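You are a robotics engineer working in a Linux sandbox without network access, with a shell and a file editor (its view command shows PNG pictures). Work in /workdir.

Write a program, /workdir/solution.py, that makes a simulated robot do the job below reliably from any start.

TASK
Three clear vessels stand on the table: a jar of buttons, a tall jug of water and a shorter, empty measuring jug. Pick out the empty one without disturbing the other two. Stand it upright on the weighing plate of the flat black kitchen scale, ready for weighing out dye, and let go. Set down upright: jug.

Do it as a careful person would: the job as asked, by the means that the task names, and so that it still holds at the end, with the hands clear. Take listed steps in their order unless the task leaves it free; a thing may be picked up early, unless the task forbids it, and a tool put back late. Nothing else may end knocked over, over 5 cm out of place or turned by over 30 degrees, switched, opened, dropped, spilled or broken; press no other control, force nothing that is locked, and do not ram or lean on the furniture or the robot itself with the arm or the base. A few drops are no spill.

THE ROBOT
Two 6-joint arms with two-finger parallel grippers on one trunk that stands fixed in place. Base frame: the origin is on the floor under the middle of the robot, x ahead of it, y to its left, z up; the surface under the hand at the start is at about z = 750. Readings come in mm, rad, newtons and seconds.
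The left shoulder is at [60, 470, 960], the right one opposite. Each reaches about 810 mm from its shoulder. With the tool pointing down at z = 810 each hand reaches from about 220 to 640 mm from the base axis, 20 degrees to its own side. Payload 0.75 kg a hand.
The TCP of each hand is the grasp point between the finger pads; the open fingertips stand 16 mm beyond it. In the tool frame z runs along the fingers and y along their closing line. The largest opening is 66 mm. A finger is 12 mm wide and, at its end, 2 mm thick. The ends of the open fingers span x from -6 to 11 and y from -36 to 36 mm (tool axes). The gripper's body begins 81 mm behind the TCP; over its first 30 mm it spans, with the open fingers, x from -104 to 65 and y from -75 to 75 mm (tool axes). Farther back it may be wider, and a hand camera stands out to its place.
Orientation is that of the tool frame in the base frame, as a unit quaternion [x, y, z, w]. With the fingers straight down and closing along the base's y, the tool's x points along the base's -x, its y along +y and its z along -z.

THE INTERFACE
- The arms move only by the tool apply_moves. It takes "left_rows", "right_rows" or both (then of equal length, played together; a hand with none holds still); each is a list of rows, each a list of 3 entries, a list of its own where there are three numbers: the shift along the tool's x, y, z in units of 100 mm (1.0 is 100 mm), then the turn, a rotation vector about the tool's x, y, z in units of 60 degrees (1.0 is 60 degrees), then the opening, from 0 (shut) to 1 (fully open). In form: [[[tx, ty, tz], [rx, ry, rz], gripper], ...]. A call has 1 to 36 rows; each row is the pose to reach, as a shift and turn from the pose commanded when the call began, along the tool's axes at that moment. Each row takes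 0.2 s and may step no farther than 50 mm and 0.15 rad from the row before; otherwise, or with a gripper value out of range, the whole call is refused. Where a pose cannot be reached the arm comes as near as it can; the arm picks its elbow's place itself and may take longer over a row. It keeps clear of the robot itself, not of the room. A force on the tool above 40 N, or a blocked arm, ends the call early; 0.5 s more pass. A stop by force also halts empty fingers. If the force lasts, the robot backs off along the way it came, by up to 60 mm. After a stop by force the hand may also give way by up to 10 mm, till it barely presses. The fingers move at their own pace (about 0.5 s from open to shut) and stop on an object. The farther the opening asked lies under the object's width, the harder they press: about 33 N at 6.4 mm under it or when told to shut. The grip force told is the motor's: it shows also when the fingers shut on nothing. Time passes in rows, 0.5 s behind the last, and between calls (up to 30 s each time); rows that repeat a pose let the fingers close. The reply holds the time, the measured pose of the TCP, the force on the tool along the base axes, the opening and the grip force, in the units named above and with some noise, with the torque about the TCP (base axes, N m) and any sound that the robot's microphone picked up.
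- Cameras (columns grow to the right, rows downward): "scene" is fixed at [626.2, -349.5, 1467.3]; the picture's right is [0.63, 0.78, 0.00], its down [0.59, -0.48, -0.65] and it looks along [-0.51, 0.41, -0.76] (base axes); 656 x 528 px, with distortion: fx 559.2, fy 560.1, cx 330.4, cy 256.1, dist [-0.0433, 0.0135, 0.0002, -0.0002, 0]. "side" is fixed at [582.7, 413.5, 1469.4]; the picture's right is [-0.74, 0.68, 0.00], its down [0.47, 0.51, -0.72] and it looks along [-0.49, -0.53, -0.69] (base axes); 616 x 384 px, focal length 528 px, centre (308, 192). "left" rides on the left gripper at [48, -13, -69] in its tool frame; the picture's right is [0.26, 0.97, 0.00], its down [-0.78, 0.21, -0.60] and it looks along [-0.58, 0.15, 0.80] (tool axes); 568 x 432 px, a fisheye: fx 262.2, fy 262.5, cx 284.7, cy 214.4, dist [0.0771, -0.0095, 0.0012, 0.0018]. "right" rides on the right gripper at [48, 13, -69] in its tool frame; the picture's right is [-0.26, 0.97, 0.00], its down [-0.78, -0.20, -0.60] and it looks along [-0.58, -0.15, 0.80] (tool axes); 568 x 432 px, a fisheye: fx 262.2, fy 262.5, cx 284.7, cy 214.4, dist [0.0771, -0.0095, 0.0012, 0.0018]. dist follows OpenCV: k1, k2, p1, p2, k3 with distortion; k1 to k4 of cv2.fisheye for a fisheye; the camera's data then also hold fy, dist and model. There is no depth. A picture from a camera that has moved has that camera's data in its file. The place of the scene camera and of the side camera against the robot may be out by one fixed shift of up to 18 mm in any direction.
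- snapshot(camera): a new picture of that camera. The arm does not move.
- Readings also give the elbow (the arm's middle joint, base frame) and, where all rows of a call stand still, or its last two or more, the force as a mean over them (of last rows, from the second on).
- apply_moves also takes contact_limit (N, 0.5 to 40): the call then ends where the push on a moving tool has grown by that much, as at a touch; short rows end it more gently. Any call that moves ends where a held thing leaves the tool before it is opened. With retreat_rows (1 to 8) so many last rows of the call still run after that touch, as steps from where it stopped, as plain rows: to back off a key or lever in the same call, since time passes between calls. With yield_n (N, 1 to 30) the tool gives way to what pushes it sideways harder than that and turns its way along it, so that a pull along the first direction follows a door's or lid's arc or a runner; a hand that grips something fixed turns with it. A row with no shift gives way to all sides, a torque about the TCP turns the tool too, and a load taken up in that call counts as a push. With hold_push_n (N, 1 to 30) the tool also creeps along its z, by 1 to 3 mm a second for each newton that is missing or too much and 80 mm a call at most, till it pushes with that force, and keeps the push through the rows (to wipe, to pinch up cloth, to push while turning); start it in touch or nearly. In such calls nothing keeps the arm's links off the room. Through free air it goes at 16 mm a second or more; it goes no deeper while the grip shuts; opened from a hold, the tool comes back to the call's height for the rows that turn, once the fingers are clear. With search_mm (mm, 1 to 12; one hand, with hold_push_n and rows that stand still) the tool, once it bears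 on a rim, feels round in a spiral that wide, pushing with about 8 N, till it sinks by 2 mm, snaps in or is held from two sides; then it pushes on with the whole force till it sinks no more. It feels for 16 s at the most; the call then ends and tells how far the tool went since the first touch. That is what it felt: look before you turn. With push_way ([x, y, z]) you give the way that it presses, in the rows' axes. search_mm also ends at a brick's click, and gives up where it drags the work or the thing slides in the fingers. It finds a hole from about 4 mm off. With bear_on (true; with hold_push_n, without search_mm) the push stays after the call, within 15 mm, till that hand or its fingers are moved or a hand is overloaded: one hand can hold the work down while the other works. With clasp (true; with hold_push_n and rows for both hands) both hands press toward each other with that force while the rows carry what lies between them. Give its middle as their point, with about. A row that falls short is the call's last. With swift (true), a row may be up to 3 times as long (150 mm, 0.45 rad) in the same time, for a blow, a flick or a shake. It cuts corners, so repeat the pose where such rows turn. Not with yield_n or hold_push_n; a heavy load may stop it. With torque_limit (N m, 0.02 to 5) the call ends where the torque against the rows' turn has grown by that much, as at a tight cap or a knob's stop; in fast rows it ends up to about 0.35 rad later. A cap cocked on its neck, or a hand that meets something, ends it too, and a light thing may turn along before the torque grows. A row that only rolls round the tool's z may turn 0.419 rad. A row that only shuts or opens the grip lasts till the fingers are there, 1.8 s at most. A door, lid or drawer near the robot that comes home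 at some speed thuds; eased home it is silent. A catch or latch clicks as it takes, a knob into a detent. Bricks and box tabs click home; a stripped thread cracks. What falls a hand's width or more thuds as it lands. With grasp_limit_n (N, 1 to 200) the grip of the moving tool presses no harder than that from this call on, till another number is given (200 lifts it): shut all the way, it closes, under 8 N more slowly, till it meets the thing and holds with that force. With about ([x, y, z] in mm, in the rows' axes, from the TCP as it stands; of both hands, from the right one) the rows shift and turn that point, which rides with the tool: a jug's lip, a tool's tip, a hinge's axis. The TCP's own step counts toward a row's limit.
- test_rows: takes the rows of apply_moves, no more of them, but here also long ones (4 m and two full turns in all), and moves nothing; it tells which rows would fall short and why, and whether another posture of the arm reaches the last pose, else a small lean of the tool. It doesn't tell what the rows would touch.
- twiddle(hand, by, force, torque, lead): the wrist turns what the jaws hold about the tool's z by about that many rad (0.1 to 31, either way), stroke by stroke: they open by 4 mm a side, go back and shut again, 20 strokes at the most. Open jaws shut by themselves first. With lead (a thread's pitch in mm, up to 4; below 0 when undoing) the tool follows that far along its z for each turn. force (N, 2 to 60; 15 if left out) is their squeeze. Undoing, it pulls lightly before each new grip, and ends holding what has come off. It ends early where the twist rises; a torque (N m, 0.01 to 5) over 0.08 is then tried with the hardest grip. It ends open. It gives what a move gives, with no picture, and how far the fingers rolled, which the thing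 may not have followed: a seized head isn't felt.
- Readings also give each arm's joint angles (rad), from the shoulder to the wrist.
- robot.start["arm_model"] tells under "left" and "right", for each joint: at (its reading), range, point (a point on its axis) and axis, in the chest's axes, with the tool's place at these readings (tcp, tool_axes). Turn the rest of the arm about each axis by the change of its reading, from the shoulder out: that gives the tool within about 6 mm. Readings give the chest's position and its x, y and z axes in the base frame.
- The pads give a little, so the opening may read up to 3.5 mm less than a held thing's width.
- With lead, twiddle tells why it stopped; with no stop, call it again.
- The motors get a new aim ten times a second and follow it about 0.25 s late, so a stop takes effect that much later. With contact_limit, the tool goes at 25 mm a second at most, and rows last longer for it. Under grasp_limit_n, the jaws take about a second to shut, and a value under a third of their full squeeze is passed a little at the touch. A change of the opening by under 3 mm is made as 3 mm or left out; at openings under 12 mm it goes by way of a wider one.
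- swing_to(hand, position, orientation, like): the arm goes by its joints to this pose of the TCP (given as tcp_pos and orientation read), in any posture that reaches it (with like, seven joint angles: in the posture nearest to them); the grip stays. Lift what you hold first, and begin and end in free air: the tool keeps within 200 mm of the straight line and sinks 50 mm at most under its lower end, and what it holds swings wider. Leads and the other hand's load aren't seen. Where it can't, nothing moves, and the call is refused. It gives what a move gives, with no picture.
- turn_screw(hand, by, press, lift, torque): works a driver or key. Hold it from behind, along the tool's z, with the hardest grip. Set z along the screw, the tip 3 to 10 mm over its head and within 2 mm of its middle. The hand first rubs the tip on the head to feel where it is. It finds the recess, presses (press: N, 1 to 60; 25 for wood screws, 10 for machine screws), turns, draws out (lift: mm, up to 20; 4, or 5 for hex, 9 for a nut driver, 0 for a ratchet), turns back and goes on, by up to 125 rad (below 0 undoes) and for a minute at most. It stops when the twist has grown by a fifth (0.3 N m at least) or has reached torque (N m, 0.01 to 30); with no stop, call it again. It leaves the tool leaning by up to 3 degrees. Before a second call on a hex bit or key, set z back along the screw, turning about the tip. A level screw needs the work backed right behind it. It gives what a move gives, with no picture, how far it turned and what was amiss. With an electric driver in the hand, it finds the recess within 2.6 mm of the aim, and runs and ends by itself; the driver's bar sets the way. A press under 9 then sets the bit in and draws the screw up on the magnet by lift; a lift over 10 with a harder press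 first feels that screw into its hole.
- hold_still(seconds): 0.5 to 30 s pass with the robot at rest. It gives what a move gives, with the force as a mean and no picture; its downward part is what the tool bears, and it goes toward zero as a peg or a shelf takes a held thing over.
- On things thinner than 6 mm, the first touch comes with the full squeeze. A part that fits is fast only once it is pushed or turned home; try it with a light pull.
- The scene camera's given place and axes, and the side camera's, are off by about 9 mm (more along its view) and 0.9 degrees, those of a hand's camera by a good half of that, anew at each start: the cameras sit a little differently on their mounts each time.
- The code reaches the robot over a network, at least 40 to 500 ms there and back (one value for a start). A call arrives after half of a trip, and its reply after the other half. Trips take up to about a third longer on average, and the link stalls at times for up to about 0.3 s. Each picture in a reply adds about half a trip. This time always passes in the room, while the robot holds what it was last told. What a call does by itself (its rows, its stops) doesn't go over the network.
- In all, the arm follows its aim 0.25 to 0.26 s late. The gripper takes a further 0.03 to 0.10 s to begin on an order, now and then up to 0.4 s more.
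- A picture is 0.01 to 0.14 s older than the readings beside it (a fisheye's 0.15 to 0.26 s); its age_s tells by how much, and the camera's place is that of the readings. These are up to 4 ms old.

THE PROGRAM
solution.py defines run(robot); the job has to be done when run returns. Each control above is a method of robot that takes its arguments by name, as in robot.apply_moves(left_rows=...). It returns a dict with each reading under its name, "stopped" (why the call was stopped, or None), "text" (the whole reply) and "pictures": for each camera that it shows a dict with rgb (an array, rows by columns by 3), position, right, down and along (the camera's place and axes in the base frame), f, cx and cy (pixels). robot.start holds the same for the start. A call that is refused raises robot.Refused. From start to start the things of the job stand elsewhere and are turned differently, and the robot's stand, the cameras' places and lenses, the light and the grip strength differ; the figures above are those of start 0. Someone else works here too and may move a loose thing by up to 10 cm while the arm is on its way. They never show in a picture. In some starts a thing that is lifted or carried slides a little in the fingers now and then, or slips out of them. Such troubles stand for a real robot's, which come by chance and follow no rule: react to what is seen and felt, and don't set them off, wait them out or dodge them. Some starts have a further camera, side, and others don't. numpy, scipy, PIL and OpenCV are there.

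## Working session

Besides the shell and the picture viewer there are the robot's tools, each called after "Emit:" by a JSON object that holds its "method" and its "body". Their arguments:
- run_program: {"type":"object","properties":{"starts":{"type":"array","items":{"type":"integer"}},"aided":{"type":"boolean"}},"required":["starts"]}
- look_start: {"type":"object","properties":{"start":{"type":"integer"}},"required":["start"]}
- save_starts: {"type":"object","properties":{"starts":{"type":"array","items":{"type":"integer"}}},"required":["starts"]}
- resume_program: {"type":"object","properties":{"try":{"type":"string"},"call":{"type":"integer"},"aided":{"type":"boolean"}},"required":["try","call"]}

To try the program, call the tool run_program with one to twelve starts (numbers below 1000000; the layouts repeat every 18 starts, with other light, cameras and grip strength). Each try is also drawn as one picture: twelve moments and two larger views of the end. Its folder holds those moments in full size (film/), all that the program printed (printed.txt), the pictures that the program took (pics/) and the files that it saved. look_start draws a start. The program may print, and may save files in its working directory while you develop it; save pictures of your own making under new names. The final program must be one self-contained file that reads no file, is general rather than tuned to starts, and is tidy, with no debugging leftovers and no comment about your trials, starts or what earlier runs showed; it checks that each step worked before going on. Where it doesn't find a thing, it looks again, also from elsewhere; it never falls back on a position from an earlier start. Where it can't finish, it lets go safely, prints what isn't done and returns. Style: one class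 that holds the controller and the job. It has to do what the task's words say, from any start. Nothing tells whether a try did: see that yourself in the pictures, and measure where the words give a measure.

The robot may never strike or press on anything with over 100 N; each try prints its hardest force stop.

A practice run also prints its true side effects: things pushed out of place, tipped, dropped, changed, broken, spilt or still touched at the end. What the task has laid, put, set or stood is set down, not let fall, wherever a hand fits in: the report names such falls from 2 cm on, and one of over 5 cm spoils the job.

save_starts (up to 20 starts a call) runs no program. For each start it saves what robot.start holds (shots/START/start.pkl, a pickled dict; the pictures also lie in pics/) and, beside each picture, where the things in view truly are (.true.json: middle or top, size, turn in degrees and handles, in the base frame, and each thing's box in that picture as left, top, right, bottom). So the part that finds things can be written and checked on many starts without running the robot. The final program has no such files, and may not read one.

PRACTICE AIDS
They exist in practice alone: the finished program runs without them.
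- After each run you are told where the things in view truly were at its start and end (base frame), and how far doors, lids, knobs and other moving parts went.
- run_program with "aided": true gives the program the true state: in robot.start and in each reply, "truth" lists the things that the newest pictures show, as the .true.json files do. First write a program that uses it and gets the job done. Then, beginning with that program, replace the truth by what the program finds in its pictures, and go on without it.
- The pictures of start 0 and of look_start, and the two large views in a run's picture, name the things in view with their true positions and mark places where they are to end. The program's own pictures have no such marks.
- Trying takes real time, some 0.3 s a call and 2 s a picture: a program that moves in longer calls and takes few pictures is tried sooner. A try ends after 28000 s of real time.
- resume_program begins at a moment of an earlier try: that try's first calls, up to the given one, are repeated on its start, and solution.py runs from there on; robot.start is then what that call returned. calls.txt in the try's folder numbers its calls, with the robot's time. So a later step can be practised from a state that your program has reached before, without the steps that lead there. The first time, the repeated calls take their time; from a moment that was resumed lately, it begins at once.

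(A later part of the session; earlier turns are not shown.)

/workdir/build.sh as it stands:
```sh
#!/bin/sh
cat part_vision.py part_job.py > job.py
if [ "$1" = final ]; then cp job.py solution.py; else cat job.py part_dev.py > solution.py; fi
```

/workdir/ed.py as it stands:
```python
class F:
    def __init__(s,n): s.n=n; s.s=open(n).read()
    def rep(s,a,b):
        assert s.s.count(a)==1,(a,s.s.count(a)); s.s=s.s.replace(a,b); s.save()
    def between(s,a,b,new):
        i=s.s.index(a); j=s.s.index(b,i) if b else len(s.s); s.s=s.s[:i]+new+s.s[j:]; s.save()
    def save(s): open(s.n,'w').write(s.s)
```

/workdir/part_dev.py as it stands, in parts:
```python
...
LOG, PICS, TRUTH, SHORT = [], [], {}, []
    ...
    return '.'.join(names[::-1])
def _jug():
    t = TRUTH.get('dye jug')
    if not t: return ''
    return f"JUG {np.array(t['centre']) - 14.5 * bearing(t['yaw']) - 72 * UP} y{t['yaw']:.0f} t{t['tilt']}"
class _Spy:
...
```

Emit:
{"method": "run_program", "body": {"starts": [100,101,102,103,104,105,106,107,108,109,110,111]}}

```text
start 100: the program ran to its end; ended at 117 s after 59 calls; force stops 0; side effects: none; picture: runs/012_start100/film.png
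truly, at the start (base frame, mm): dye jug middle [279.0, 284.0, 822.0], turned 78.0 degrees; kitchen scale pan top [388.0, -90.0, 768.0], turned -90.0 degrees; lid middle [390.0, 90.0, 917.0], turned -90.0 degrees; kitchen scale tare button middle [284.0, -145.0, 769.0], slid to -0.0 (shut 0.0, open 2.0); button jar middle [390.0, 90.0, 832.0], turned -90.0 degrees; kitchen scale middle [370.0, -90.0, 759.0], turned -90.0 degrees; button middle [378.0, 69.0, 757.0], turned -160.0 degrees; button middle [366.0, 90.0, 757.0], turned 150.0 degrees; button middle [402.0, 69.0, 757.0], turned -110.0 degrees; water jug middle [414.0, 470.0, 855.0], turned 0.0 degrees; button middle [390.0, 90.0, 757.0], turned 0.0 degrees; button middle [378.0, 111.0, 757.0], turned 100.0 degrees; row counter reset key middle [509.0, 230.0, 771.0], slid to -0.0 (shut 0.0, open 2.0); button middle [402.0, 111.0, 757.0], turned 50.0 degrees; row counter count key middle [509.0, 264.0, 771.0], slid to -0.0 (shut 0.0, open 2.0); button middle [414.0, 90.0, 757.0], turned -60.0 degrees
truly, at the end (base frame, mm): dye jug middle [393.0, -78.0, 840.0], turned 68.0 degrees; kitchen scale pan top [388.0, -90.0, 768.0], turned -90.0 degrees; lid middle [390.0, 90.0, 917.0], turned -90.0 degrees; warp beam middle [583.0, -188.0, 764.0], turned to -0.0 degrees (shut 0.0, open -14.0); kitchen scale middle [370.0, -90.0, 759.0], turned -90.0 degrees; kitchen scale tare button middle [284.0, -145.0, 769.0], slid to -0.0 (shut 0.0, open 2.0); grooved heddle bar middle [683.0, -212.0, 781.0], turned 166.0 degrees; button jar middle [390.0, 90.0, 832.0], turned -90.0 degrees; warp thread middle [726.0, -256.0, 773.0]; warp thread middle [727.0, -250.0, 773.0]; warp thread middle [728.0, -246.0, 773.0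]; warp thread middle [729.0, -262.0, 773.0]; warp thread middle [730.0, -240.0, 773.0]; warp thread middle [731.0, -235.0, 773.0]; warp thread middle [732.0, -269.0, 773.0]; warp thread middle [733.0, -230.0, 773.0]
truly, parts that move: kitchen scale tare button slides from 0 (shut) to 2 (open) mm: -0 at the start, -0 to -0 on the way, -0 at the end; row counter reset key slides from 0 (shut) to 2 (open) mm: -0 at the start, -0 to -0 on the way, -0 at the end; row counter count key slides from 0 (shut) to 2 (open) mm: -0 at the start, -0 to -0 on the way, -0 at the end; warp beam turns from 0 (shut) to -14 (open) degrees: -0 at the start, -0 to -0 on the way, -0 at the end; warp beam wing nut turns from 0 (shut) to 180 (open) degrees: 0 at the start, 0 to 0 on the way, 0 at the end
Done: the empty jug stands on the weighing plate.

start 101: the program ran to its end; ended at 102 s after 59 calls; force stops 0; side effects: none; picture: runs/012_start101/film.png
truly, at the start (base frame, mm): dye jug middle [326.0, 293.0, 822.0], turned 133.0 degrees; kitchen scale pan top [338.0, -90.0, 768.0], turned -90.0 degrees; lid middle [340.0, 90.0, 917.0], turned -90.0 degrees; button jar middle [340.0, 90.0, 832.0], turned -90.0 degrees; kitchen scale middle [320.0, -90.0, 759.0], turned -90.0 degrees; kitchen scale tare button middle [234.0, -145.0, 769.0], slid to -0.0 (shut 0.0, open 2.0); water jug middle [364.0, 470.0, 855.0], turned 0.0 degrees; button middle [328.0, 69.0, 757.0], turned -160.0 degrees; button middle [352.0, 69.0, 757.0], turned -110.0 degrees; button middle [316.0, 90.0, 757.0], turned 150.0 degrees; button middle [340.0, 90.0, 757.0], turned 0.0 degrees; button middle [365.0, 90.0, 757.0], turned -60.0 degrees; button middle [328.0,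 111.0, 757.0], turned 100.0 degrees; row counter count key middle [459.0, 264.0, 771.0], slid to -0.0 (shut 0.0, open 2.0); button middle [352.0, 111.0, 757.0], turned 50.0 degrees; row counter reset key middle [459.0, 230.0, 771.0], slid to -0.0 (shut 0.0, open 2.0)
truly, at the end (base frame, mm): dye jug middle [343.0, -76.0, 840.0], turned 71.0 degrees; kitchen scale pan top [338.0, -90.0, 768.0], turned -90.0 degrees; lid middle [340.0, 90.0, 917.0], turned -90.0 degrees; warp beam middle [533.0, -188.0, 764.0], turned to -0.0 degrees (shut 0.0, open -14.0); kitchen scale middle [320.0, -90.0, 759.0], turned -90.0 degrees; kitchen scale tare button middle [234.0, -145.0, 769.0], slid to -0.0 (shut 0.0, open 2.0); button jar middle [340.0, 90.0, 832.0], turned -90.0 degrees; grooved heddle bar middle [633.0, -213.0, 781.0], turned 166.0 degrees; warp thread middle [676.0, -256.0, 773.0]; warp thread middle [677.0, -250.0, 773.0]; warp thread middle [678.0, -246.0, 773.0]; warp thread middle [680.0, -240.0, 773.0]; warp thread middle [679.0, -262.0, 773.0]; warp thread middle [681.0, -235.0, 773.0]; warp thread middle [683.0, -230.0, 773.0]; warp thread middle [684.0, -225.0, 773.0]
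truly, parts that move: kitchen scale tare button slides from 0 (shut) to 2 (open) mm: -0 at the start, -0 to -0 on the way, -0 at the end; row counter count key slides from 0 (shut) to 2 (open) mm: -0 at the start, -0 to -0 on the way, -0 at the end; row counter reset key slides from 0 (shut) to 2 (open) mm: -0 at the start, -0 to -0 on the way, -0 at the end; warp beam turns from 0 (shut) to -14 (open) degrees: -0 at the start, -0 to -0 on the way, -0 at the end; warp beam wing nut turns from 0 (shut) to 180 (open) degrees: 0 at the start, 0 to 0 on the way, 0 at the end
Done: the empty jug stands on the weighing plate.

start 102: the program ran to its end; ended at 168 s after 91 calls; force stops 0; side effects: none; picture: runs/012_start102/film.png
truly, at the start (base frame, mm): dye jug middle [273.0, 289.0, 822.0], turned -5.0 degrees; kitchen scale pan top [338.0, -90.0, 768.0], turned -90.0 degrees; lid middle [340.0, 90.0, 917.0], turned -90.0 degrees; button jar middle [340.0, 90.0, 832.0], turned -90.0 degrees; kitchen scale middle [320.0, -90.0, 759.0], turned -90.0 degrees; kitchen scale tare button middle [234.0, -145.0, 769.0], slid to -0.0 (shut 0.0, open 2.0); water jug middle [364.0, 470.0, 855.0], turned 0.0 degrees; button middle [352.0, 69.0, 757.0], turned -110.0 degrees; button middle [328.0, 69.0, 757.0], turned -160.0 degrees; button middle [340.0, 90.0, 757.0], turned 0.0 degrees; button middle [364.0, 90.0, 757.0], turned -60.0 degrees; button middle [316.0, 90.0, 757.0], turned 150.0 degrees; button middle [352.0, 111.0, 757.0], turned 50.0 degrees; button middle [328.0, 111.0, 757.0], turned 100.0 degrees; row counter count key middle [459.0, 264.0, 771.0], slid to -0.0 (shut 0.0, open 2.0); row counter reset key middle [459.0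, 230.0, 771.0], slid to -0.0 (shut 0.0, open 2.0)
truly, at the end (base frame, mm): dye jug middle [336.0, -103.0, 840.0], turned -90.0 degrees; kitchen scale pan top [338.0, -90.0, 768.0], turned -90.0 degrees; lid middle [340.0, 90.0, 917.0], turned -90.0 degrees; warp beam middle [533.0, -188.0, 764.0], turned to -0.0 degrees (shut 0.0, open -14.0); kitchen scale middle [320.0, -90.0, 759.0], turned -90.0 degrees; kitchen scale tare button middle [234.0, -145.0, 769.0], slid to -0.0 (shut 0.0, open 2.0); button jar middle [340.0, 90.0, 832.0], turned -90.0 degrees; grooved heddle bar middle [633.0, -212.0, 781.0], turned 166.0 degrees; warp thread middle [676.0, -256.0, 773.0]; warp thread middle [677.0, -250.0, 773.0]; warp thread middle [678.0, -246.0, 773.0]; warp thread middle [679.0, -262.0, 773.0]; warp thread middle [680.0, -240.0, 773.0]; warp thread middle [681.0, -235.0, 773.0]; warp thread middle [682.0, -269.0, 773.0]; warp thread middle [683.0, -230.0, 773.0]
truly, parts that move: kitchen scale tare button slides from 0 (shut) to 2 (open) mm: -0 at the start, -0 to -0 on the way, -0 at the end; row counter count key slides from 0 (shut) to 2 (open) mm: -0 at the start, -0 to -0 on the way, -0 at the end; row counter reset key slides from 0 (shut) to 2 (open) mm: -0 at the start, -0 to -0 on the way, -0 at the end; warp beam turns from 0 (shut) to -14 (open) degrees: -0 at the start, -0 to -0 on the way, -0 at the end; warp beam wing nut turns from 0 (shut) to 180 (open) degrees: 0 at the start, 0 to 0 on the way, 0 at the end
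Setback: the jug is not seen where it stood.
Setback: the fingers did not get down over the rim.
Done: the empty jug stands on the weighing plate.

start 103: the program ran to its end; ended at 107 s after 75 calls; force stops 0; side effects: none; picture: runs/012_start103/film.png
truly, at the start (base frame, mm): dye jug middle [274.0, 245.0, 822.0], turned -20.0 degrees; kitchen scale pan top [338.0, -140.0, 768.0], turned -90.0 degrees; lid middle [340.0, 40.0, 917.0], turned -90.0 degrees; button jar middle [340.0, 40.0, 832.0], turned -90.0 degrees; kitchen scale middle [320.0, -140.0, 759.0], turned -90.0 degrees; row counter count key middle [459.0, 214.0, 771.0], slid to -0.0 (shut 0.0, open 2.0); row counter reset key middle [459.0, 180.0, 771.0], slid to -0.0 (shut 0.0, open 2.0); kitchen scale tare button middle [234.0, -195.0, 769.0], slid to -0.0 (shut 0.0, open 2.0); water jug middle [364.0, 420.0, 855.0], turned 0.0 degrees; button middle [328.0, 19.0, 757.0], turned -160.0 degrees; button middle [352.0, 19.0, 757.0], turned -110.0 degrees; row counter middle [470.0, 200.0, 759.0], turned -90.0 degrees; button middle [340.0, 40.0, 757.0], turned 0.0 degrees; button middle [315.0, 40.0, 757.0], turned 150.0 degrees; button middle [364.0, 40.0, 757.0], turned -60.0 degrees; button middle [328.0, 61.0, 757.0], turned 100.0 degrees
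truly, at the end (base frame, mm): dye jug middle [337.0, -150.0, 840.0], turned -100.0 degrees; kitchen scale pan top [338.0, -140.0, 768.0], turned -90.0 degrees; lid middle [340.0, 40.0, 917.0], turned -90.0 degrees; kitchen scale tare button middle [234.0, -195.0, 769.0], slid to -0.0 (shut 0.0, open 2.0); button jar middle [340.0, 40.0, 832.0], turned -90.0 degrees; water jug middle [364.0, 420.0, 855.0], turned 0.0 degrees; kitchen scale middle [320.0, -140.0, 759.0], turned -90.0 degrees; warp beam middle [533.0, -238.0, 764.0], turned to -0.0 degrees (shut 0.0, open -14.0); row counter count key middle [459.0, 214.0, 771.0], slid to -0.0 (shut 0.0, open 2.0); row counter reset key middle [459.0, 180.0, 771.0], slid to -0.0 (shut 0.0, open 2.0); button middle [328.0, 61.0, 757.0], turned 100.0 degrees; button middle [352.0, 61.0, 757.0], turned 50.0 degrees; button middle [315.0, 40.0, 757.0], turned 150.0 degrees; row counter middle [470.0, 200.0, 759.0], turned -90.0 degrees; button middle [340.0, 40.0, 757.0], turned 0.0 degrees; button middle [364.0, 40.0, 757.0], turned -60.0 degrees
truly, parts that move: row counter count key slides from 0 (shut) to 2 (open) mm: -0 at the start, -0 to -0 on the way, -0 at the end; row counter reset key slides from 0 (shut) to 2 (open) mm: -0 at the start, -0 to -0 on the way, -0 at the end; kitchen scale tare button slides from 0 (shut) to 2 (open) mm: -0 at the start, -0 to -0 on the way, -0 at the end; warp beam turns from 0 (shut) to -14 (open) degrees: -0 at the start, -0 to -0 on the way, -0 at the end; warp beam wing nut turns from 0 (shut) to 180 (open) degrees: 0 at the start, 0 to 0 on the way, 0 at the end
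Done: the empty jug stands on the weighing plate.

start 104: the program ran to its end; ended at 97 s after 58 calls; force stops 0; side effects: none; picture: runs/012_start104/film.png
truly, at the start (base frame, mm): dye jug middle [345.0, 279.0, 822.0], turned -60.0 degrees; kitchen scale pan top [388.0, -90.0, 768.0], turned -90.0 degrees; lid middle [390.0, 90.0, 917.0], turned -90.0 degrees; button jar middle [390.0, 90.0, 832.0], turned -90.0 degrees; kitchen scale middle [370.0, -90.0, 759.0], turned -90.0 degrees; button middle [378.0, 69.0, 757.0], turned -160.0 degrees; button middle [402.0, 69.0, 757.0], turned -110.0 degrees; button middle [366.0, 90.0, 757.0], turned 150.0 degrees; button middle [390.0, 90.0, 757.0], turned 0.0 degrees; button middle [415.0, 90.0, 757.0], turned -60.0 degrees; kitchen scale tare button middle [284.0, -145.0, 769.0], slid to -0.0 (shut 0.0, open 2.0); button middle [378.0, 111.0, 757.0], turned 100.0 degrees; button middle [402.0, 111.0, 757.0], turned 50.0 degrees; water jug middle [414.0, 470.0, 855.0], turned 0.0 degrees; warp beam wing nut middle [626.0, -19.0, 764.0], turned to 0.0 degrees (shut 0.0, open 180.0); warp beam middle [583.0, -188.0, 764.0], turned to -0.0 degrees (shut 0.0, open -14.0)
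truly, at the end (base frame, mm): dye jug middle [396.0, -104.0, 840.0], turned -69.0 degrees; kitchen scale pan top [388.0, -90.0, 768.0], turned -90.0 degrees; lid middle [390.0, 90.0, 917.0], turned -90.0 degrees; warp beam middle [583.0, -188.0, 764.0], turned to -0.0 degrees (shut 0.0, open -14.0); kitchen scale middle [370.0, -90.0, 759.0], turned -90.0 degrees; kitchen scale tare button middle [284.0, -145.0, 769.0], slid to -0.0 (shut 0.0, open 2.0); grooved heddle bar middle [683.0, -213.0, 781.0], turned 166.0 degrees; button jar middle [390.0, 90.0, 832.0], turned -90.0 degrees; warp thread middle [726.0, -256.0, 773.0]; warp thread middle [727.0, -250.0, 773.0]; warp thread middle [728.0, -246.0, 773.0]; warp thread middle [729.0, -262.0, 773.0]; warp thread middle [730.0, -240.0, 773.0]; warp thread middle [731.0, -235.0, 773.0]; warp thread middle [732.0, -269.0, 773.0]; warp thread middle [733.0, -230.0, 773.0]
truly, parts that move: kitchen scale tare button slides from 0 (shut) to 2 (open) mm: -0 at the start, -0 to -0 on the way, -0 at the end; warp beam wing nut turns from 0 (shut) to 180 (open) degrees: 0 at the start, 0 to 0 on the way, 0 at the end; warp beam turns from 0 (shut) to -14 (open) degrees: -0 at the start, -0 to -0 on the way, -0 at the end; row counter reset key slides from 0 (shut) to 2 (open) mm: -0 at the start, -0 to -0 on the way, -0 at the end; row counter count key slides from 0 (shut) to 2 (open) mm: -0 at the start, -0 to -0 on the way, -0 at the end
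Done: the empty jug stands on the weighing plate.

start 105: the program ran to its end; ended at 105 s after 60 calls; force stops 0; side effects: none; picture: runs/012_start105/film.png
truly, at the start (base frame, mm): dye jug middle [374.0, 198.0, 822.0], turned -177.0 degrees; kitchen scale pan top [388.0, -140.0, 768.0], turned -90.0 degrees; lid middle [390.0, 40.0, 917.0], turned -90.0 degrees; kitchen scale middle [370.0, -140.0, 759.0], turned -90.0 degrees; kitchen scale tare button middle [284.0, -195.0, 769.0], slid to -0.0 (shut 0.0, open 2.0); button jar middle [390.0, 40.0, 832.0], turned -90.0 degrees; button middle [378.0, 19.0, 757.0], turned -160.0 degrees; button middle [402.0, 19.0, 757.0], turned -110.0 degrees; button middle [378.0, 61.0, 757.0], turned 100.0 degrees; button middle [366.0, 40.0, 757.0], turned 150.0 degrees; button middle [402.0, 61.0, 757.0], turned 50.0 degrees; button middle [390.0, 40.0, 757.0], turned 0.0 degrees; button middle [415.0, 40.0, 757.0], turned -60.0 degrees; warp beam middle [583.0, -238.0, 764.0], turned to -0.0 degrees (shut 0.0, open -14.0); row counter reset key middle [509.0, 180.0, 771.0], slid to -0.0 (shut 0.0, open 2.0); row counter count key middle [509.0, 214.0, 771.0], slid to -0.0 (shut 0.0, open 2.0)
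truly, at the end (base frame, mm): dye jug middle [383.0, -126.0, 840.0], turned 106.0 degrees; kitchen scale pan top [388.0, -140.0, 768.0], turned -90.0 degrees; lid middle [390.0, 40.0, 917.0], turned -90.0 degrees; warp beam middle [583.0, -238.0, 764.0], turned to -0.0 degrees (shut 0.0, open -14.0); kitchen scale middle [370.0, -140.0, 759.0], turned -90.0 degrees; kitchen scale tare button middle [284.0, -195.0, 769.0], slid to -0.0 (shut 0.0, open 2.0); grooved heddle bar middle [683.0, -263.0, 781.0], turned 166.0 degrees; button jar middle [390.0, 40.0, 832.0], turned -90.0 degrees; warp thread middle [726.0, -306.0, 773.0]; warp thread middle [727.0, -300.0, 773.0]; warp thread middle [728.0, -296.0, 773.0]; warp thread middle [730.0, -290.0, 773.0]; warp thread middle [729.0, -312.0, 773.0]; warp thread middle [731.0, -285.0, 773.0]; warp thread middle [733.0, -280.0, 773.0]; warp thread middle [734.0, -275.0, 773.0]
truly, parts that move: kitchen scale tare button slides from 0 (shut) to 2 (open) mm: -0 at the start, -0 to -0 on the way, -0 at the end; warp beam turns from 0 (shut) to -14 (open) degrees: -0 at the start, -0 to -0 on the way, -0 at the end; row counter reset key slides from 0 (shut) to 2 (open) mm: -0 at the start, -0 to -0 on the way, -0 at the end; row counter count key slides from 0 (shut) to 2 (open) mm: -0 at the start, -0 to -0 on the way, -0 at the end; warp beam wing nut turns from 0 (shut) to 180 (open) degrees: 0 at the start, 0 to 0 on the way, 0 at the end
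Done: the empty jug stands on the weighing plate.

start 106: the program ran to its end; ended at 149 s after 79 calls; force stops 0; side effects: none; picture: runs/012_start106/film.png
truly, at the start (base frame, mm): dye jug middle [251.0, 241.0, 822.0], turned -91.0 degrees; kitchen scale pan top [388.0, -140.0, 768.0], turned -90.0 degrees; lid middle [390.0, 40.0, 917.0], turned -90.0 degrees; kitchen scale middle [370.0, -140.0, 759.0], turned -90.0 degrees; button jar middle [390.0, 40.0, 832.0], turned -90.0 degrees; kitchen scale tare button middle [284.0, -195.0, 769.0], slid to -0.0 (shut 0.0, open 2.0); water jug middle [414.0, 420.0, 855.0], turned 0.0 degrees; button middle [402.0, 19.0, 757.0], turned -110.0 degrees; button middle [378.0, 19.0, 757.0], turned -160.0 degrees; button middle [390.0, 40.0, 757.0], turned 0.0 degrees; button middle [414.0, 40.0, 757.0], turned -60.0 degrees; button middle [366.0, 40.0, 757.0], turned 150.0 degrees; button middle [402.0, 61.0, 757.0], turned 50.0 degrees; button middle [378.0, 61.0, 757.0], turned 100.0 degrees; warp beam middle [583.0, -238.0, 764.0], turned to -0.0 degrees (shut 0.0, open -14.0); row counter count key middle [509.0, 214.0, 771.0], slid to -0.0 (shut 0.0, open 2.0)
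truly, at the end (base frame, mm): dye jug middle [393.0, -154.0, 840.0], turned -89.0 degrees; kitchen scale pan top [388.0, -140.0, 768.0], turned -90.0 degrees; lid middle [390.0, 40.0, 917.0], turned -90.0 degrees; warp beam middle [583.0, -238.0, 764.0], turned to -0.0 degrees (shut 0.0, open -14.0); kitchen scale middle [370.0, -140.0, 759.0], turned -90.0 degrees; kitchen scale tare button middle [284.0, -195.0, 769.0], slid to -0.0 (shut 0.0, open 2.0); grooved heddle bar middle [683.0, -262.0, 781.0], turned 166.0 degrees; water jug middle [414.0, 420.0, 855.0], turned 0.0 degrees; button jar middle [390.0, 40.0, 832.0], turned -90.0 degrees; warp thread middle [726.0, -306.0, 773.0]; warp thread middle [727.0, -300.0, 773.0]; warp thread middle [728.0, -296.0, 773.0]; warp thread middle [729.0, -312.0, 773.0]; warp thread middle [730.0, -290.0, 773.0]; warp thread middle [731.0, -285.0, 773.0]; warp thread middle [732.0, -319.0, 773.0]
truly, parts that move: kitchen scale tare button slides from 0 (shut) to 2 (open) mm: -0 at the start, -0 to -0 on the way, -0 at the end; warp beam turns from 0 (shut) to -14 (open) degrees: -0 at the start, -0 to -0 on the way, -0 at the end; row counter count key slides from 0 (shut) to 2 (open) mm: -0 at the start, -0 to -0 on the way, -0 at the end; warp beam wing nut turns from 0 (shut) to 180 (open) degrees: 0 at the start, 0 to 0 on the way, 0 at the end; row counter reset key slides from 0 (shut) to 2 (open) mm: -0 at the start, -0 to -0 on the way, -0 at the end
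Setback: the jug slipped out of the fingers.
Done: the empty jug stands on the weighing plate.

start 107: the program ran to its end; ended at 129 s after 78 calls; force stops 0; side effects: none; picture: runs/012_start107/film.png
truly, at the start (base frame, mm): dye jug middle [297.0, 234.0, 822.0], turned -23.0 degrees; kitchen scale pan top [338.0, -140.0, 768.0], turned -90.0 degrees; lid middle [340.0, 40.0, 917.0], turned -90.0 degrees; water jug middle [364.0, 420.0, 855.0], turned 0.0 degrees; row counter count key middle [459.0, 214.0, 771.0], slid to -0.0 (shut 0.0, open 2.0); row counter reset key middle [459.0, 180.0, 771.0], slid to -0.0 (shut 0.0, open 2.0); row counter middle [470.0, 200.0, 759.0], turned -90.0 degrees; button jar middle [340.0, 40.0, 832.0], turned -90.0 degrees; knot of waste yarn middle [559.0, 328.0, 757.0]; kitchen scale middle [320.0, -140.0, 759.0], turned -90.0 degrees; red yarn sample card middle [480.0, 390.0, 751.0], turned -92.0 degrees; button middle [328.0, 19.0, 757.0], turned -160.0 degrees; button middle [352.0, 61.0, 757.0], turned 50.0 degrees; button middle [316.0, 40.0, 757.0], turned 150.0 degrees; button middle [352.0, 19.0, 757.0], turned -110.0 degrees; kitchen scale tare button middle [234.0, -195.0, 769.0], slid to -0.0 (shut 0.0, open 2.0)
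truly, at the end (base frame, mm): dye jug middle [337.0, -153.0, 840.0], turned -82.0 degrees; kitchen scale pan top [338.0, -140.0, 768.0], turned -90.0 degrees; lid middle [340.0, 40.0, 917.0], turned -90.0 degrees; warp beam middle [533.0, -238.0, 764.0], turned to -0.0 degrees (shut 0.0, open -14.0); kitchen scale middle [320.0, -140.0, 759.0], turned -90.0 degrees; kitchen scale tare button middle [234.0, -195.0, 769.0], slid to -0.0 (shut 0.0, open 2.0); grooved heddle bar middle [633.0, -262.0, 781.0], turned 166.0 degrees; button jar middle [340.0, 40.0, 832.0], turned -90.0 degrees; water jug middle [364.0, 420.0, 855.0], turned 0.0 degrees; warp thread middle [676.0, -306.0, 773.0]; warp thread middle [677.0, -300.0, 773.0]; warp thread middle [678.0, -296.0, 773.0]; warp thread middle [680.0, -290.0, 773.0]; warp thread middle [679.0, -312.0, 773.0]; warp beam wing nut middle [576.0, -69.0, 764.0], turned to 0.0 degrees (shut 0.0, open 180.0); warp thread middle [681.0, -285.0, 773.0]
truly, parts that move: row counter count key slides from 0 (shut) to 2 (open) mm: -0 at the start, -0 to -0 on the way, -0 at the end; row counter reset key slides from 0 (shut) to 2 (open) mm: -0 at the start, -0 to -0 on the way, -0 at the end; kitchen scale tare button slides from 0 (shut) to 2 (open) mm: -0 at the start, -0 to -0 on the way, -0 at the end; warp beam wing nut turns from 0 (shut) to 180 (open) degrees: 0 at the start, 0 to 0 on the way, 0 at the end; warp beam turns from 0 (shut) to -14 (open) degrees: -0 at the start, -0 to -0 on the way, -0 at the end
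Setback: the jug is not seen where it stood.
Done: the empty jug stands on the weighing plate.

start 108: the program ran to its end; ended at 88 s after 61 calls; force stops 0; side effects: none; picture: runs/012_start108/film.png
truly, at the start (base frame, mm): dye jug middle [281.0, 172.0, 822.0], turned -177.0 degrees; kitchen scale pan top [338.0, -140.0, 768.0], turned -90.0 degrees; lid middle [340.0, 40.0, 917.0], turned -90.0 degrees; button jar middle [340.0, 40.0, 832.0], turned -90.0 degrees; kitchen scale middle [320.0, -140.0, 759.0], turned -90.0 degrees; button middle [328.0, 61.0, 757.0], turned 100.0 degrees; kitchen scale tare button middle [234.0, -195.0, 769.0], slid to -0.0 (shut 0.0, open 2.0); button middle [352.0, 61.0, 757.0], turned 50.0 degrees; button middle [316.0, 40.0, 757.0], turned 150.0 degrees; button middle [340.0, 40.0, 757.0], turned 0.0 degrees; row counter reset key middle [459.0, 180.0, 771.0], slid to -0.0 (shut 0.0, open 2.0); button middle [365.0, 40.0, 757.0], turned -60.0 degrees; row counter count key middle [459.0, 214.0, 771.0], slid to -0.0 (shut 0.0, open 2.0); button middle [328.0, 19.0, 757.0], turned -160.0 degrees; button middle [352.0, 19.0, 757.0], turned -110.0 degrees; row counter middle [470.0, 200.0, 759.0], turned -90.0 degrees
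truly, at the end (base frame, mm): dye jug middle [333.0, -126.0, 840.0], turned 103.0 degrees; kitchen scale pan top [338.0, -140.0, 768.0], turned -90.0 degrees; lid middle [340.0, 40.0, 917.0], turned -90.0 degrees; warp beam middle [533.0, -238.0, 764.0], turned to -0.0 degrees (shut 0.0, open -14.0); kitchen scale middle [320.0, -140.0, 759.0], turned -90.0 degrees; kitchen scale tare button middle [234.0, -195.0, 769.0], slid to -0.0 (shut 0.0, open 2.0); grooved heddle bar middle [633.0, -263.0, 781.0], turned 166.0 degrees; button jar middle [340.0, 40.0, 832.0], turned -90.0 degrees; water jug middle [364.0, 420.0, 855.0], turned 0.0 degrees; warp thread middle [676.0, -306.0, 773.0]; warp thread middle [677.0, -300.0, 773.0]; warp thread middle [678.0, -296.0, 773.0]; warp thread middle [679.0, -312.0, 773.0]; warp thread middle [680.0, -290.0, 773.0]; warp thread middle [681.0, -285.0, 773.0]; warp thread middle [683.0, -280.0, 773.0]
truly, parts that move: kitchen scale tare button slides from 0 (shut) to 2 (open) mm: -0 at the start, -0 to -0 on the way, -0 at the end; row counter reset key slides from 0 (shut) to 2 (open) mm: -0 at the start, -0 to -0 on the way, -0 at the end; row counter count key slides from 0 (shut) to 2 (open) mm: -0 at the start, -0 to -0 on the way, -0 at the end; warp beam turns from 0 (shut) to -14 (open) degrees: -0 at the start, -0 to -0 on the way, -0 at the end; warp beam wing nut turns from 0 (shut) to 180 (open) degrees: 0 at the start, 0 to 0 on the way, 0 at the end
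Done: the empty jug stands on the weighing plate.

start 109: the program ran to its end; ended at 136 s after 71 calls; force stops 0; side effects: none; picture: runs/012_start109/film.png
truly, at the start (base frame, mm): dye jug middle [288.0, 178.0, 822.0], turned -83.0 degrees; kitchen scale pan top [338.0, -190.0, 768.0], turned -90.0 degrees; lid middle [340.0, -10.0, 917.0], turned -90.0 degrees; button jar middle [340.0, -10.0, 832.0], turned -90.0 degrees; kitchen scale middle [320.0, -190.0, 759.0], turned -90.0 degrees; row counter reset key middle [459.0, 130.0, 771.0], slid to -0.0 (shut 0.0, open 2.0); row counter count key middle [459.0, 164.0, 771.0], slid to -0.0 (shut 0.0, open 2.0); button middle [328.0, 11.0, 757.0], turned 100.0 degrees; button middle [352.0, 11.0, 757.0], turned 50.0 degrees; button middle [328.0, -31.0, 757.0], turned -160.0 degrees; button middle [352.0, -31.0, 757.0], turned -110.0 degrees; button middle [340.0, -10.0, 757.0], turned 0.0 degrees; button middle [315.0, -10.0, 757.0], turned 150.0 degrees; button middle [364.0, -10.0, 757.0], turned -60.0 degrees; row counter middle [470.0, 150.0, 759.0], turned -90.0 degrees; kitchen scale tare button middle [234.0, -245.0, 769.0], slid to -0.0 (shut 0.0, open 2.0)
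truly, at the end (base frame, mm): dye jug middle [338.0, -203.0, 840.0], turned -91.0 degrees; kitchen scale pan top [338.0, -190.0, 768.0], turned -90.0 degrees; warp beam middle [533.0, -288.0, 764.0], turned to -0.0 degrees (shut 0.0, open -14.0); lid middle [340.0, -10.0, 917.0], turned -90.0 degrees; kitchen scale middle [320.0, -190.0, 759.0], turned -90.0 degrees; kitchen scale tare button middle [234.0, -245.0, 769.0], slid to -0.0 (shut 0.0, open 2.0); water jug middle [364.0, 370.0, 855.0], turned 0.0 degrees; grooved heddle bar middle [633.0, -313.0, 781.0], turned 166.0 degrees; warp thread middle [676.0, -356.0, 773.0]; warp thread middle [677.0, -350.0, 773.0]; warp thread middle [678.0, -346.0, 773.0]; warp thread middle [679.0, -362.0, 773.0]; warp thread middle [680.0, -340.0, 773.0]; warp thread middle [681.0, -335.0, 773.0]; warp thread middle [683.0, -330.0, 773.0]; warp thread middle [682.0, -369.0, 773.0]
truly, parts that move: row counter reset key slides from 0 (shut) to 2 (open) mm: -0 at the start, -0 to -0 on the way, -0 at the end; row counter count key slides from 0 (shut) to 2 (open) mm: -0 at the start, -0 to -0 on the way, -0 at the end; kitchen scale tare button slides from 0 (shut) to 2 (open) mm: -0 at the start, -0 to -0 on the way, -0 at the end; warp beam wing nut turns from 0 (shut) to 180 (open) degrees: 0 at the start, 0 to 0 on the way, 0 at the end; warp beam turns from 0 (shut) to -14 (open) degrees: -0 at the start, -0 to -0 on the way, -0 at the end
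Setback: the jug is not seen where it stood.
Done: the empty jug stands on the weighing plate.

start 110: the program ran to its end; ended at 119 s after 72 calls; force stops 1, the hardest at 40 N; side effects: none; picture: runs/012_start110/film.png
truly, at the start (base frame, mm): dye jug middle [283.0, 213.0, 822.0], turned 45.0 degrees; kitchen scale pan top [338.0, -140.0, 768.0], turned -90.0 degrees; lid middle [340.0, 40.0, 917.0], turned -90.0 degrees; button jar middle [340.0, 40.0, 832.0], turned -90.0 degrees; kitchen scale middle [320.0, -140.0, 759.0], turned -90.0 degrees; button middle [352.0, 19.0, 757.0], turned -110.0 degrees; button middle [328.0, 19.0, 757.0], turned -160.0 degrees; kitchen scale tare button middle [234.0, -195.0, 769.0], slid to -0.0 (shut 0.0, open 2.0); button middle [340.0, 40.0, 757.0], turned 0.0 degrees; water jug middle [364.0, 420.0, 855.0], turned 0.0 degrees; button middle [364.0, 40.0, 757.0], turned -60.0 degrees; button middle [316.0, 40.0, 757.0], turned 150.0 degrees; button middle [352.0, 61.0, 757.0], turned 50.0 degrees; button middle [328.0, 61.0, 757.0], turned 100.0 degrees; row counter count key middle [459.0, 214.0, 771.0], slid to -0.0 (shut 0.0, open 2.0); row counter reset key middle [459.0, 180.0, 771.0], slid to -0.0 (shut 0.0, open 2.0)
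truly, at the end (base frame, mm): dye jug middle [340.0, -120.0, 840.0], turned 69.0 degrees; kitchen scale pan top [338.0, -140.0, 768.0], turned -90.0 degrees; lid middle [345.0, 39.0, 917.0], turned -95.0 degrees; warp beam middle [533.0, -238.0, 764.0], turned to -0.0 degrees (shut 0.0, open -14.0); kitchen scale middle [320.0, -140.0, 759.0], turned -90.0 degrees; kitchen scale tare button middle [234.0, -195.0, 769.0], slid to -0.0 (shut 0.0, open 2.0); grooved heddle bar middle [633.0, -262.0, 781.0], turned 166.0 degrees; button jar middle [345.0, 39.0, 832.0], turned -95.0 degrees; water jug middle [364.0, 420.0, 855.0], turned 0.0 degrees; warp thread middle [676.0, -306.0, 773.0]; warp thread middle [677.0, -300.0, 773.0]; warp thread middle [678.0, -296.0, 773.0]; warp thread middle [679.0, -312.0, 773.0]; warp thread middle [680.0, -290.0, 773.0]; warp thread middle [681.0, -285.0, 773.0]; warp thread middle [682.0, -319.0, 773.0]
truly, parts that move: kitchen scale tare button slides from 0 (shut) to 2 (open) mm: -0 at the start, -0 to -0 on the way, -0 at the end; row counter count key slides from 0 (shut) to 2 (open) mm: -0 at the start, -0 to -0 on the way, -0 at the end; row counter reset key slides from 0 (shut) to 2 (open) mm: -0 at the start, -0 to -0 on the way, -0 at the end; warp beam turns from 0 (shut) to -14 (open) degrees: -0 at the start, -0 to -0 on the way, -0 at the end; warp beam wing nut turns from 0 (shut) to 180 (open) degrees: 0 at the start, 0 to 0 on the way, 0 at the end
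Setback: the jug is not seen where it stood.
Done: the empty jug stands on the weighing plate.

start 111: the program ran to its end; ended at 98 s after 56 calls; force stops 0; side effects: none; picture: runs/012_start111/film.png
truly, at the start (base frame, mm): dye jug middle [267.0, 163.0, 822.0], turned 21.0 degrees; kitchen scale pan top [338.0, -190.0, 768.0], turned -90.0 degrees; lid middle [340.0, -10.0, 917.0], turned -90.0 degrees; button jar middle [340.0, -10.0, 832.0], turned -90.0 degrees; kitchen scale middle [320.0, -190.0, 759.0], turned -90.0 degrees; button middle [328.0, -31.0, 757.0], turned -160.0 degrees; button middle [352.0, -31.0, 757.0], turned -110.0 degrees; button middle [340.0, -10.0, 757.0], turned 0.0 degrees; button middle [316.0, -10.0, 757.0], turned 150.0 degrees; button middle [364.0, -10.0, 757.0], turned -60.0 degrees; kitchen scale tare button middle [234.0, -245.0, 769.0], slid to -0.0 (shut 0.0, open 2.0); button middle [328.0, 11.0, 757.0], turned 100.0 degrees; button middle [352.0, 11.0, 757.0], turned 50.0 degrees; warp beam wing nut middle [576.0, -119.0, 764.0], turned to 0.0 degrees (shut 0.0, open 180.0); water jug middle [364.0, 370.0, 855.0], turned 0.0 degrees; warp beam middle [533.0, -288.0, 764.0], turned to -0.0 degrees (shut 0.0, open -14.0)
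truly, at the end (base frame, mm): dye jug middle [335.0, -204.0, 840.0], turned -93.0 degrees; kitchen scale pan top [338.0, -190.0, 768.0], turned -90.0 degrees; warp beam middle [533.0, -288.0, 764.0], turned to -0.0 degrees (shut 0.0, open -14.0); lid middle [340.0, -10.0, 917.0], turned -90.0 degrees; kitchen scale middle [320.0, -190.0, 759.0], turned -90.0 degrees; kitchen scale tare button middle [234.0, -245.0, 769.0], slid to -0.0 (shut 0.0, open 2.0); water jug middle [364.0, 370.0, 855.0], turned 0.0 degrees; grooved heddle bar middle [633.0, -312.0, 781.0], turned 166.0 degrees; warp thread middle [676.0, -356.0, 773.0]; warp thread middle [677.0, -350.0, 773.0]; warp thread middle [678.0, -346.0, 773.0]; warp thread middle [679.0, -362.0, 773.0]; warp thread middle [680.0, -340.0, 773.0]; warp thread middle [681.0, -335.0, 773.0]; warp thread middle [682.0, -369.0, 773.0]; warp thread middle [683.0, -330.0, 773.0]
truly, parts that move: kitchen scale tare button slides from 0 (shut) to 2 (open) mm: -0 at the start, -0 to -0 on the way, -0 at the end; warp beam wing nut turns from 0 (shut) to 180 (open) degrees: 0 at the start, 0 to 0 on the way, 0 at the end; warp beam turns from 0 (shut) to -14 (open) degrees: -0 at the start, -0 to -0 on the way, -0 at the end; row counter count key slides from 0 (shut) to 2 (open) mm: -0 at the start, -0 to -0 on the way, -0 at the end; row counter reset key slides from 0 (shut) to 2 (open) mm: -0 at the start, -0 to -0 on the way, -0 at the end
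Done: the empty jug stands on the weighing plate.
```

View /workdir/runs/012_start110/film.png

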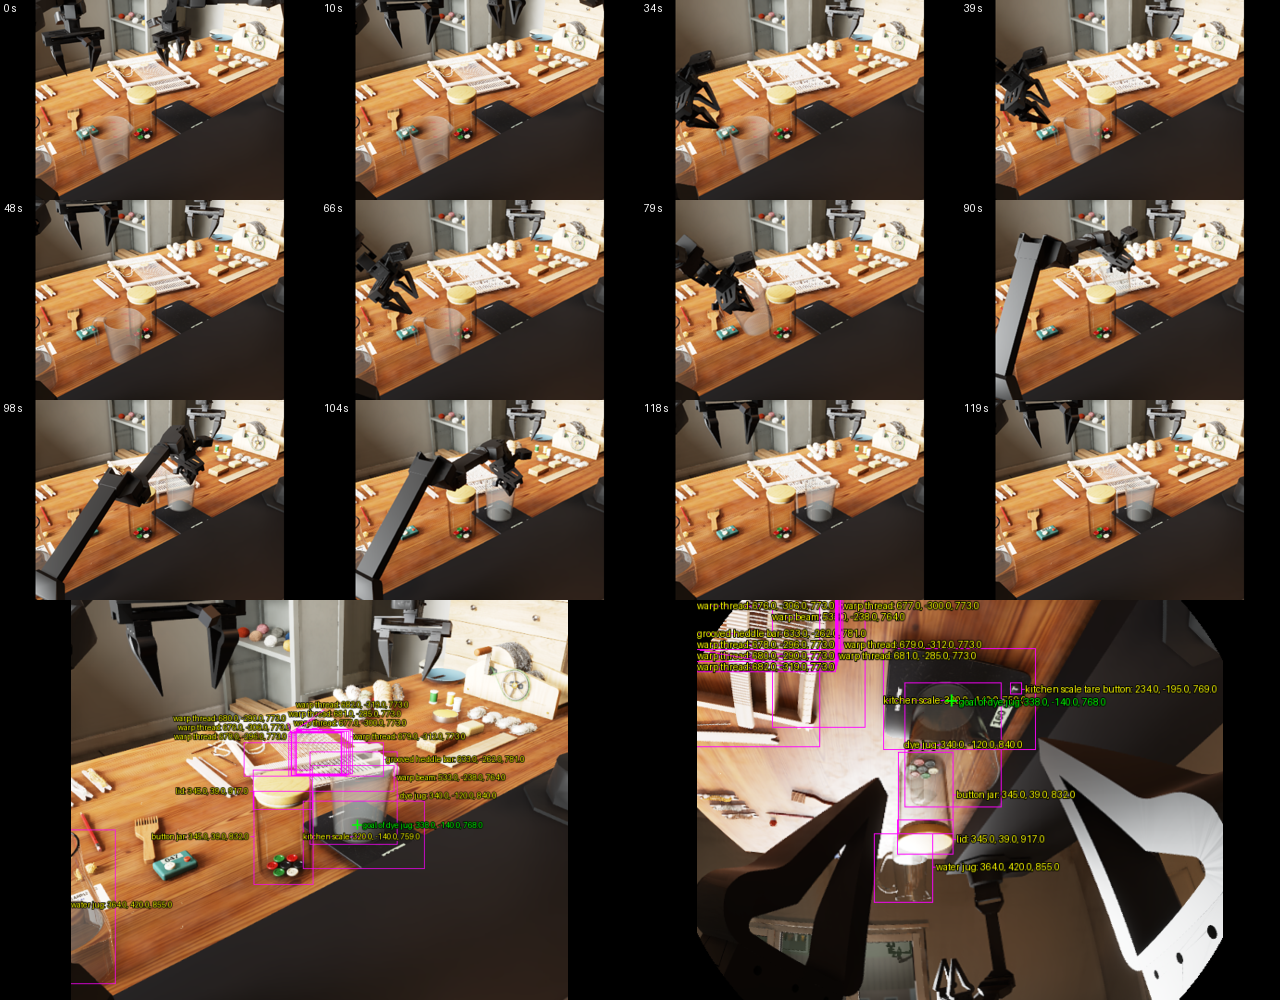

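```bash
cd /workdir && cut -c1-170 runs/012_start110/calls.txt | head -80; ./build.sh
```

```text
1 1.6 s apply_moves
2 3.1 s apply_moves
3 5.5 s apply_moves
4 5.5 s snapshot
5 8.0 s apply_moves
6 8.0 s snapshot
7 10.0 s apply_moves
8 10.1 s snapshot
9 10.2 s snapshot
10 10.2 s snapshot
11 28.5 s apply_moves
12 33.5 s apply_moves
13 33.5 s snapshot
14 34.0 s snapshot
15 35.4 s apply_moves
16 35.5 s snapshot
17 36.0 s snapshot
18 37.2 s apply_moves
19 39.0 s apply_moves
20 40.5 s apply_moves
21 45.5 s apply_moves
22 45.6 s snapshot
23 48.0 s apply_moves
24 48.1 s snapshot
25 48.2 s snapshot
26 48.3 s snapshot
27 48.4 s snapshot
28 60.8 s apply_moves
29 66.1 s apply_moves
30 66.2 s snapshot
31 66.6 s snapshot
32 68.0 s apply_moves
33 68.1 s snapshot
34 68.5 s snapshot
35 73.1 s apply_moves
36 74.6 s apply_moves
37 76.6 s apply_moves
38 77.8 s apply_moves
39 79.3 s apply_moves
40 81.1 s apply_moves
41 83.1 s apply_moves
42 84.8 s apply_moves
43 86.4 s apply_moves
44 88.2 s apply_moves
45 89.9 s apply_moves
46 91.7 s apply_moves
47 93.5 s apply_moves
48 93.5 s snapshot
49 93.6 s snapshot
50 93.7 s snapshot
51 96.6 s apply_moves
52 97.3 s apply_moves
53 98.1 s apply_moves
54 98.1 s snapshot
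55 98.2 s snapshot
56 98.3 s snapshot
57 101.1 s apply_moves
58 102.1 s apply_moves
59 103.1 s apply_moves
60 104.1 s apply_moves
61 105.1 s apply_moves
62 106.7 s apply_moves
63 108.4 s apply_moves
64 110.0 s apply_moves
65 111.0 s apply_moves
66 115.7 s apply_moves
67 115.8 s snapshot
68 118.2 s apply_moves
69 118.2 s snapshot
70 118.3 s snapshot
71 118.4 s snapshot
72 118.5 s snapshot
```

```bash
cd /workdir && python - <<'EOF'
from ed import F
f=F('part_dev.py')
f.rep('''y{t['yaw']:.0f} t{t['tilt']}"''','''y{t['yaw']:.0f} t{t['tilt']}" + _jar()''')
f.rep('def _jug():','''_J0 = []
def _jar():
    t = TRUTH.get('button jar')
    if not t: return ''
    c = np.array(t['centre'])
    if not _J0: _J0.append(c)
    return f" JAR{c - _J0[0]}t{t['tilt']}" if np.abs(c - _J0[0]).max() > 0.5 else ''
def _jug():''')
EOF
./build.sh
```

```text
(no output)
```

Emit:
{"method": "run_program", "body": {"starts": [110,102], "aided": true}}

```text
start 110: the program ran to its end; ended at 89 s after 59 calls; force stops 0; side effects: none; picture: runs/013_start110/film.png
truly, at the start (base frame, mm): dye jug middle [283.0, 213.0, 822.0], turned 45.0 degrees; kitchen scale pan top [338.0, -140.0, 768.0], turned -90.0 degrees; lid middle [340.0, 40.0, 917.0], turned -90.0 degrees; button jar middle [340.0, 40.0, 832.0], turned -90.0 degrees; kitchen scale middle [320.0, -140.0, 759.0], turned -90.0 degrees; button middle [352.0, 19.0, 757.0], turned -110.0 degrees; button middle [328.0, 19.0, 757.0], turned -160.0 degrees; kitchen scale tare button middle [234.0, -195.0, 769.0], slid to -0.0 (shut 0.0, open 2.0); button middle [340.0, 40.0, 757.0], turned 0.0 degrees; water jug middle [364.0, 420.0, 855.0], turned 0.0 degrees; button middle [364.0, 40.0, 757.0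], turned -60.0 degrees; button middle [316.0, 40.0, 757.0], turned 150.0 degrees; button middle [352.0, 61.0, 757.0], turned 50.0 degrees; button middle [328.0, 61.0, 757.0], turned 100.0 degrees; row counter count key middle [459.0, 214.0, 771.0], slid to -0.0 (shut 0.0, open 2.0); row counter reset key middle [459.0, 180.0, 771.0], slid to -0.0 (shut 0.0, open 2.0)
truly, at the end (base frame, mm): dye jug middle [348.0, -130.0, 840.0], turned 50.0 degrees; kitchen scale pan top [338.0, -140.0, 768.0], turned -90.0 degrees; lid middle [340.0, 40.0, 917.0], turned -90.0 degrees; warp beam middle [533.0, -238.0, 764.0], turned to -0.0 degrees (shut 0.0, open -14.0); kitchen scale middle [320.0, -140.0, 759.0], turned -90.0 degrees; kitchen scale tare button middle [234.0, -195.0, 769.0], slid to -0.0 (shut 0.0, open 2.0); grooved heddle bar middle [633.0, -262.0, 781.0], turned 166.0 degrees; button jar middle [340.0, 40.0, 832.0], turned -90.0 degrees; water jug middle [364.0, 420.0, 855.0], turned 0.0 degrees; warp thread middle [676.0, -306.0, 773.0]; warp thread middle [677.0, -300.0, 773.0]; warp thread middle [678.0, -296.0, 773.0]; warp thread middle [679.0, -312.0, 773.0]; warp thread middle [680.0, -290.0, 773.0]; warp thread middle [681.0, -285.0, 773.0]; warp thread middle [683.0, -280.0, 773.0]
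truly, parts that move: kitchen scale tare button slides from 0 (shut) to 2 (open) mm: -0 at the start, -0 to -0 on the way, -0 at the end; row counter count key slides from 0 (shut) to 2 (open) mm: -0 at the start, -0 to -0 on the way, -0 at the end; row counter reset key slides from 0 (shut) to 2 (open) mm: -0 at the start, -0 to -0 on the way, -0 at the end; warp beam turns from 0 (shut) to -14 (open) degrees: -0 at the start, -0 to -0 on the way, -0 at the end; warp beam wing nut turns from 0 (shut) to 180 (open) degrees: 0 at the start, 0 to 0 on the way, 0 at the end
Done: the empty jug stands on the weighing plate.

start 102: the program ran to its end; ended at 131 s after 71 calls; force stops 0; side effects: none; picture: runs/013_start102/film.png
truly, at the start (base frame, mm): dye jug middle [273.0, 289.0, 822.0], turned -5.0 degrees; kitchen scale pan top [338.0, -90.0, 768.0], turned -90.0 degrees; lid middle [340.0, 90.0, 917.0], turned -90.0 degrees; button jar middle [340.0, 90.0, 832.0], turned -90.0 degrees; kitchen scale middle [320.0, -90.0, 759.0], turned -90.0 degrees; kitchen scale tare button middle [234.0, -145.0, 769.0], slid to -0.0 (shut 0.0, open 2.0); water jug middle [364.0, 470.0, 855.0], turned 0.0 degrees; button middle [352.0, 69.0, 757.0], turned -110.0 degrees; button middle [328.0, 69.0, 757.0], turned -160.0 degrees; button middle [340.0, 90.0, 757.0], turned 0.0 degrees; button middle [364.0, 90.0, 757.0], turned -60.0 degrees; button middle [316.0, 90.0, 757.0], turned 150.0 degrees; button middle [352.0, 111.0, 757.0], turned 50.0 degrees; button middle [328.0, 111.0, 757.0], turned 100.0 degrees; row counter count key middle [459.0, 264.0, 771.0], slid to -0.0 (shut 0.0, open 2.0); row counter reset key middle [459.0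, 230.0, 771.0], slid to -0.0 (shut 0.0, open 2.0)
truly, at the end (base frame, mm): dye jug middle [331.0, -101.0, 840.0], turned -111.0 degrees; kitchen scale pan top [338.0, -90.0, 768.0], turned -90.0 degrees; lid middle [340.0, 90.0, 917.0], turned -90.0 degrees; warp beam middle [533.0, -188.0, 764.0], turned to -0.0 degrees (shut 0.0, open -14.0); kitchen scale middle [320.0, -90.0, 759.0], turned -90.0 degrees; kitchen scale tare button middle [234.0, -145.0, 769.0], slid to -0.0 (shut 0.0, open 2.0); button jar middle [340.0, 90.0, 832.0], turned -90.0 degrees; grooved heddle bar middle [633.0, -212.0, 781.0], turned 166.0 degrees; warp thread middle [676.0, -256.0, 773.0]; warp thread middle [677.0, -250.0, 773.0]; warp thread middle [678.0, -246.0, 773.0]; warp thread middle [679.0, -262.0, 773.0]; warp thread middle [680.0, -240.0, 773.0]; warp thread middle [681.0, -235.0, 773.0]; warp thread middle [683.0, -230.0, 773.0]; warp thread middle [682.0, -269.0, 773.0]
truly, parts that move: kitchen scale tare button slides from 0 (shut) to 2 (open) mm: -0 at the start, -0 to -0 on the way, -0 at the end; row counter count key slides from 0 (shut) to 2 (open) mm: -0 at the start, -0 to -0 on the way, -0 at the end; row counter reset key slides from 0 (shut) to 2 (open) mm: -0 at the start, -0 to -0 on the way, -0 at the end; warp beam turns from 0 (shut) to -14 (open) degrees: -0 at the start, -0 to -0 on the way, -0 at the end; warp beam wing nut turns from 0 (shut) to 180 (open) degrees: 0 at the start, 0 to 0 on the way, 0 at the end
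Setback: the jug is not seen where it stood. / Done: the empty jug stands on the weighing plate.
```

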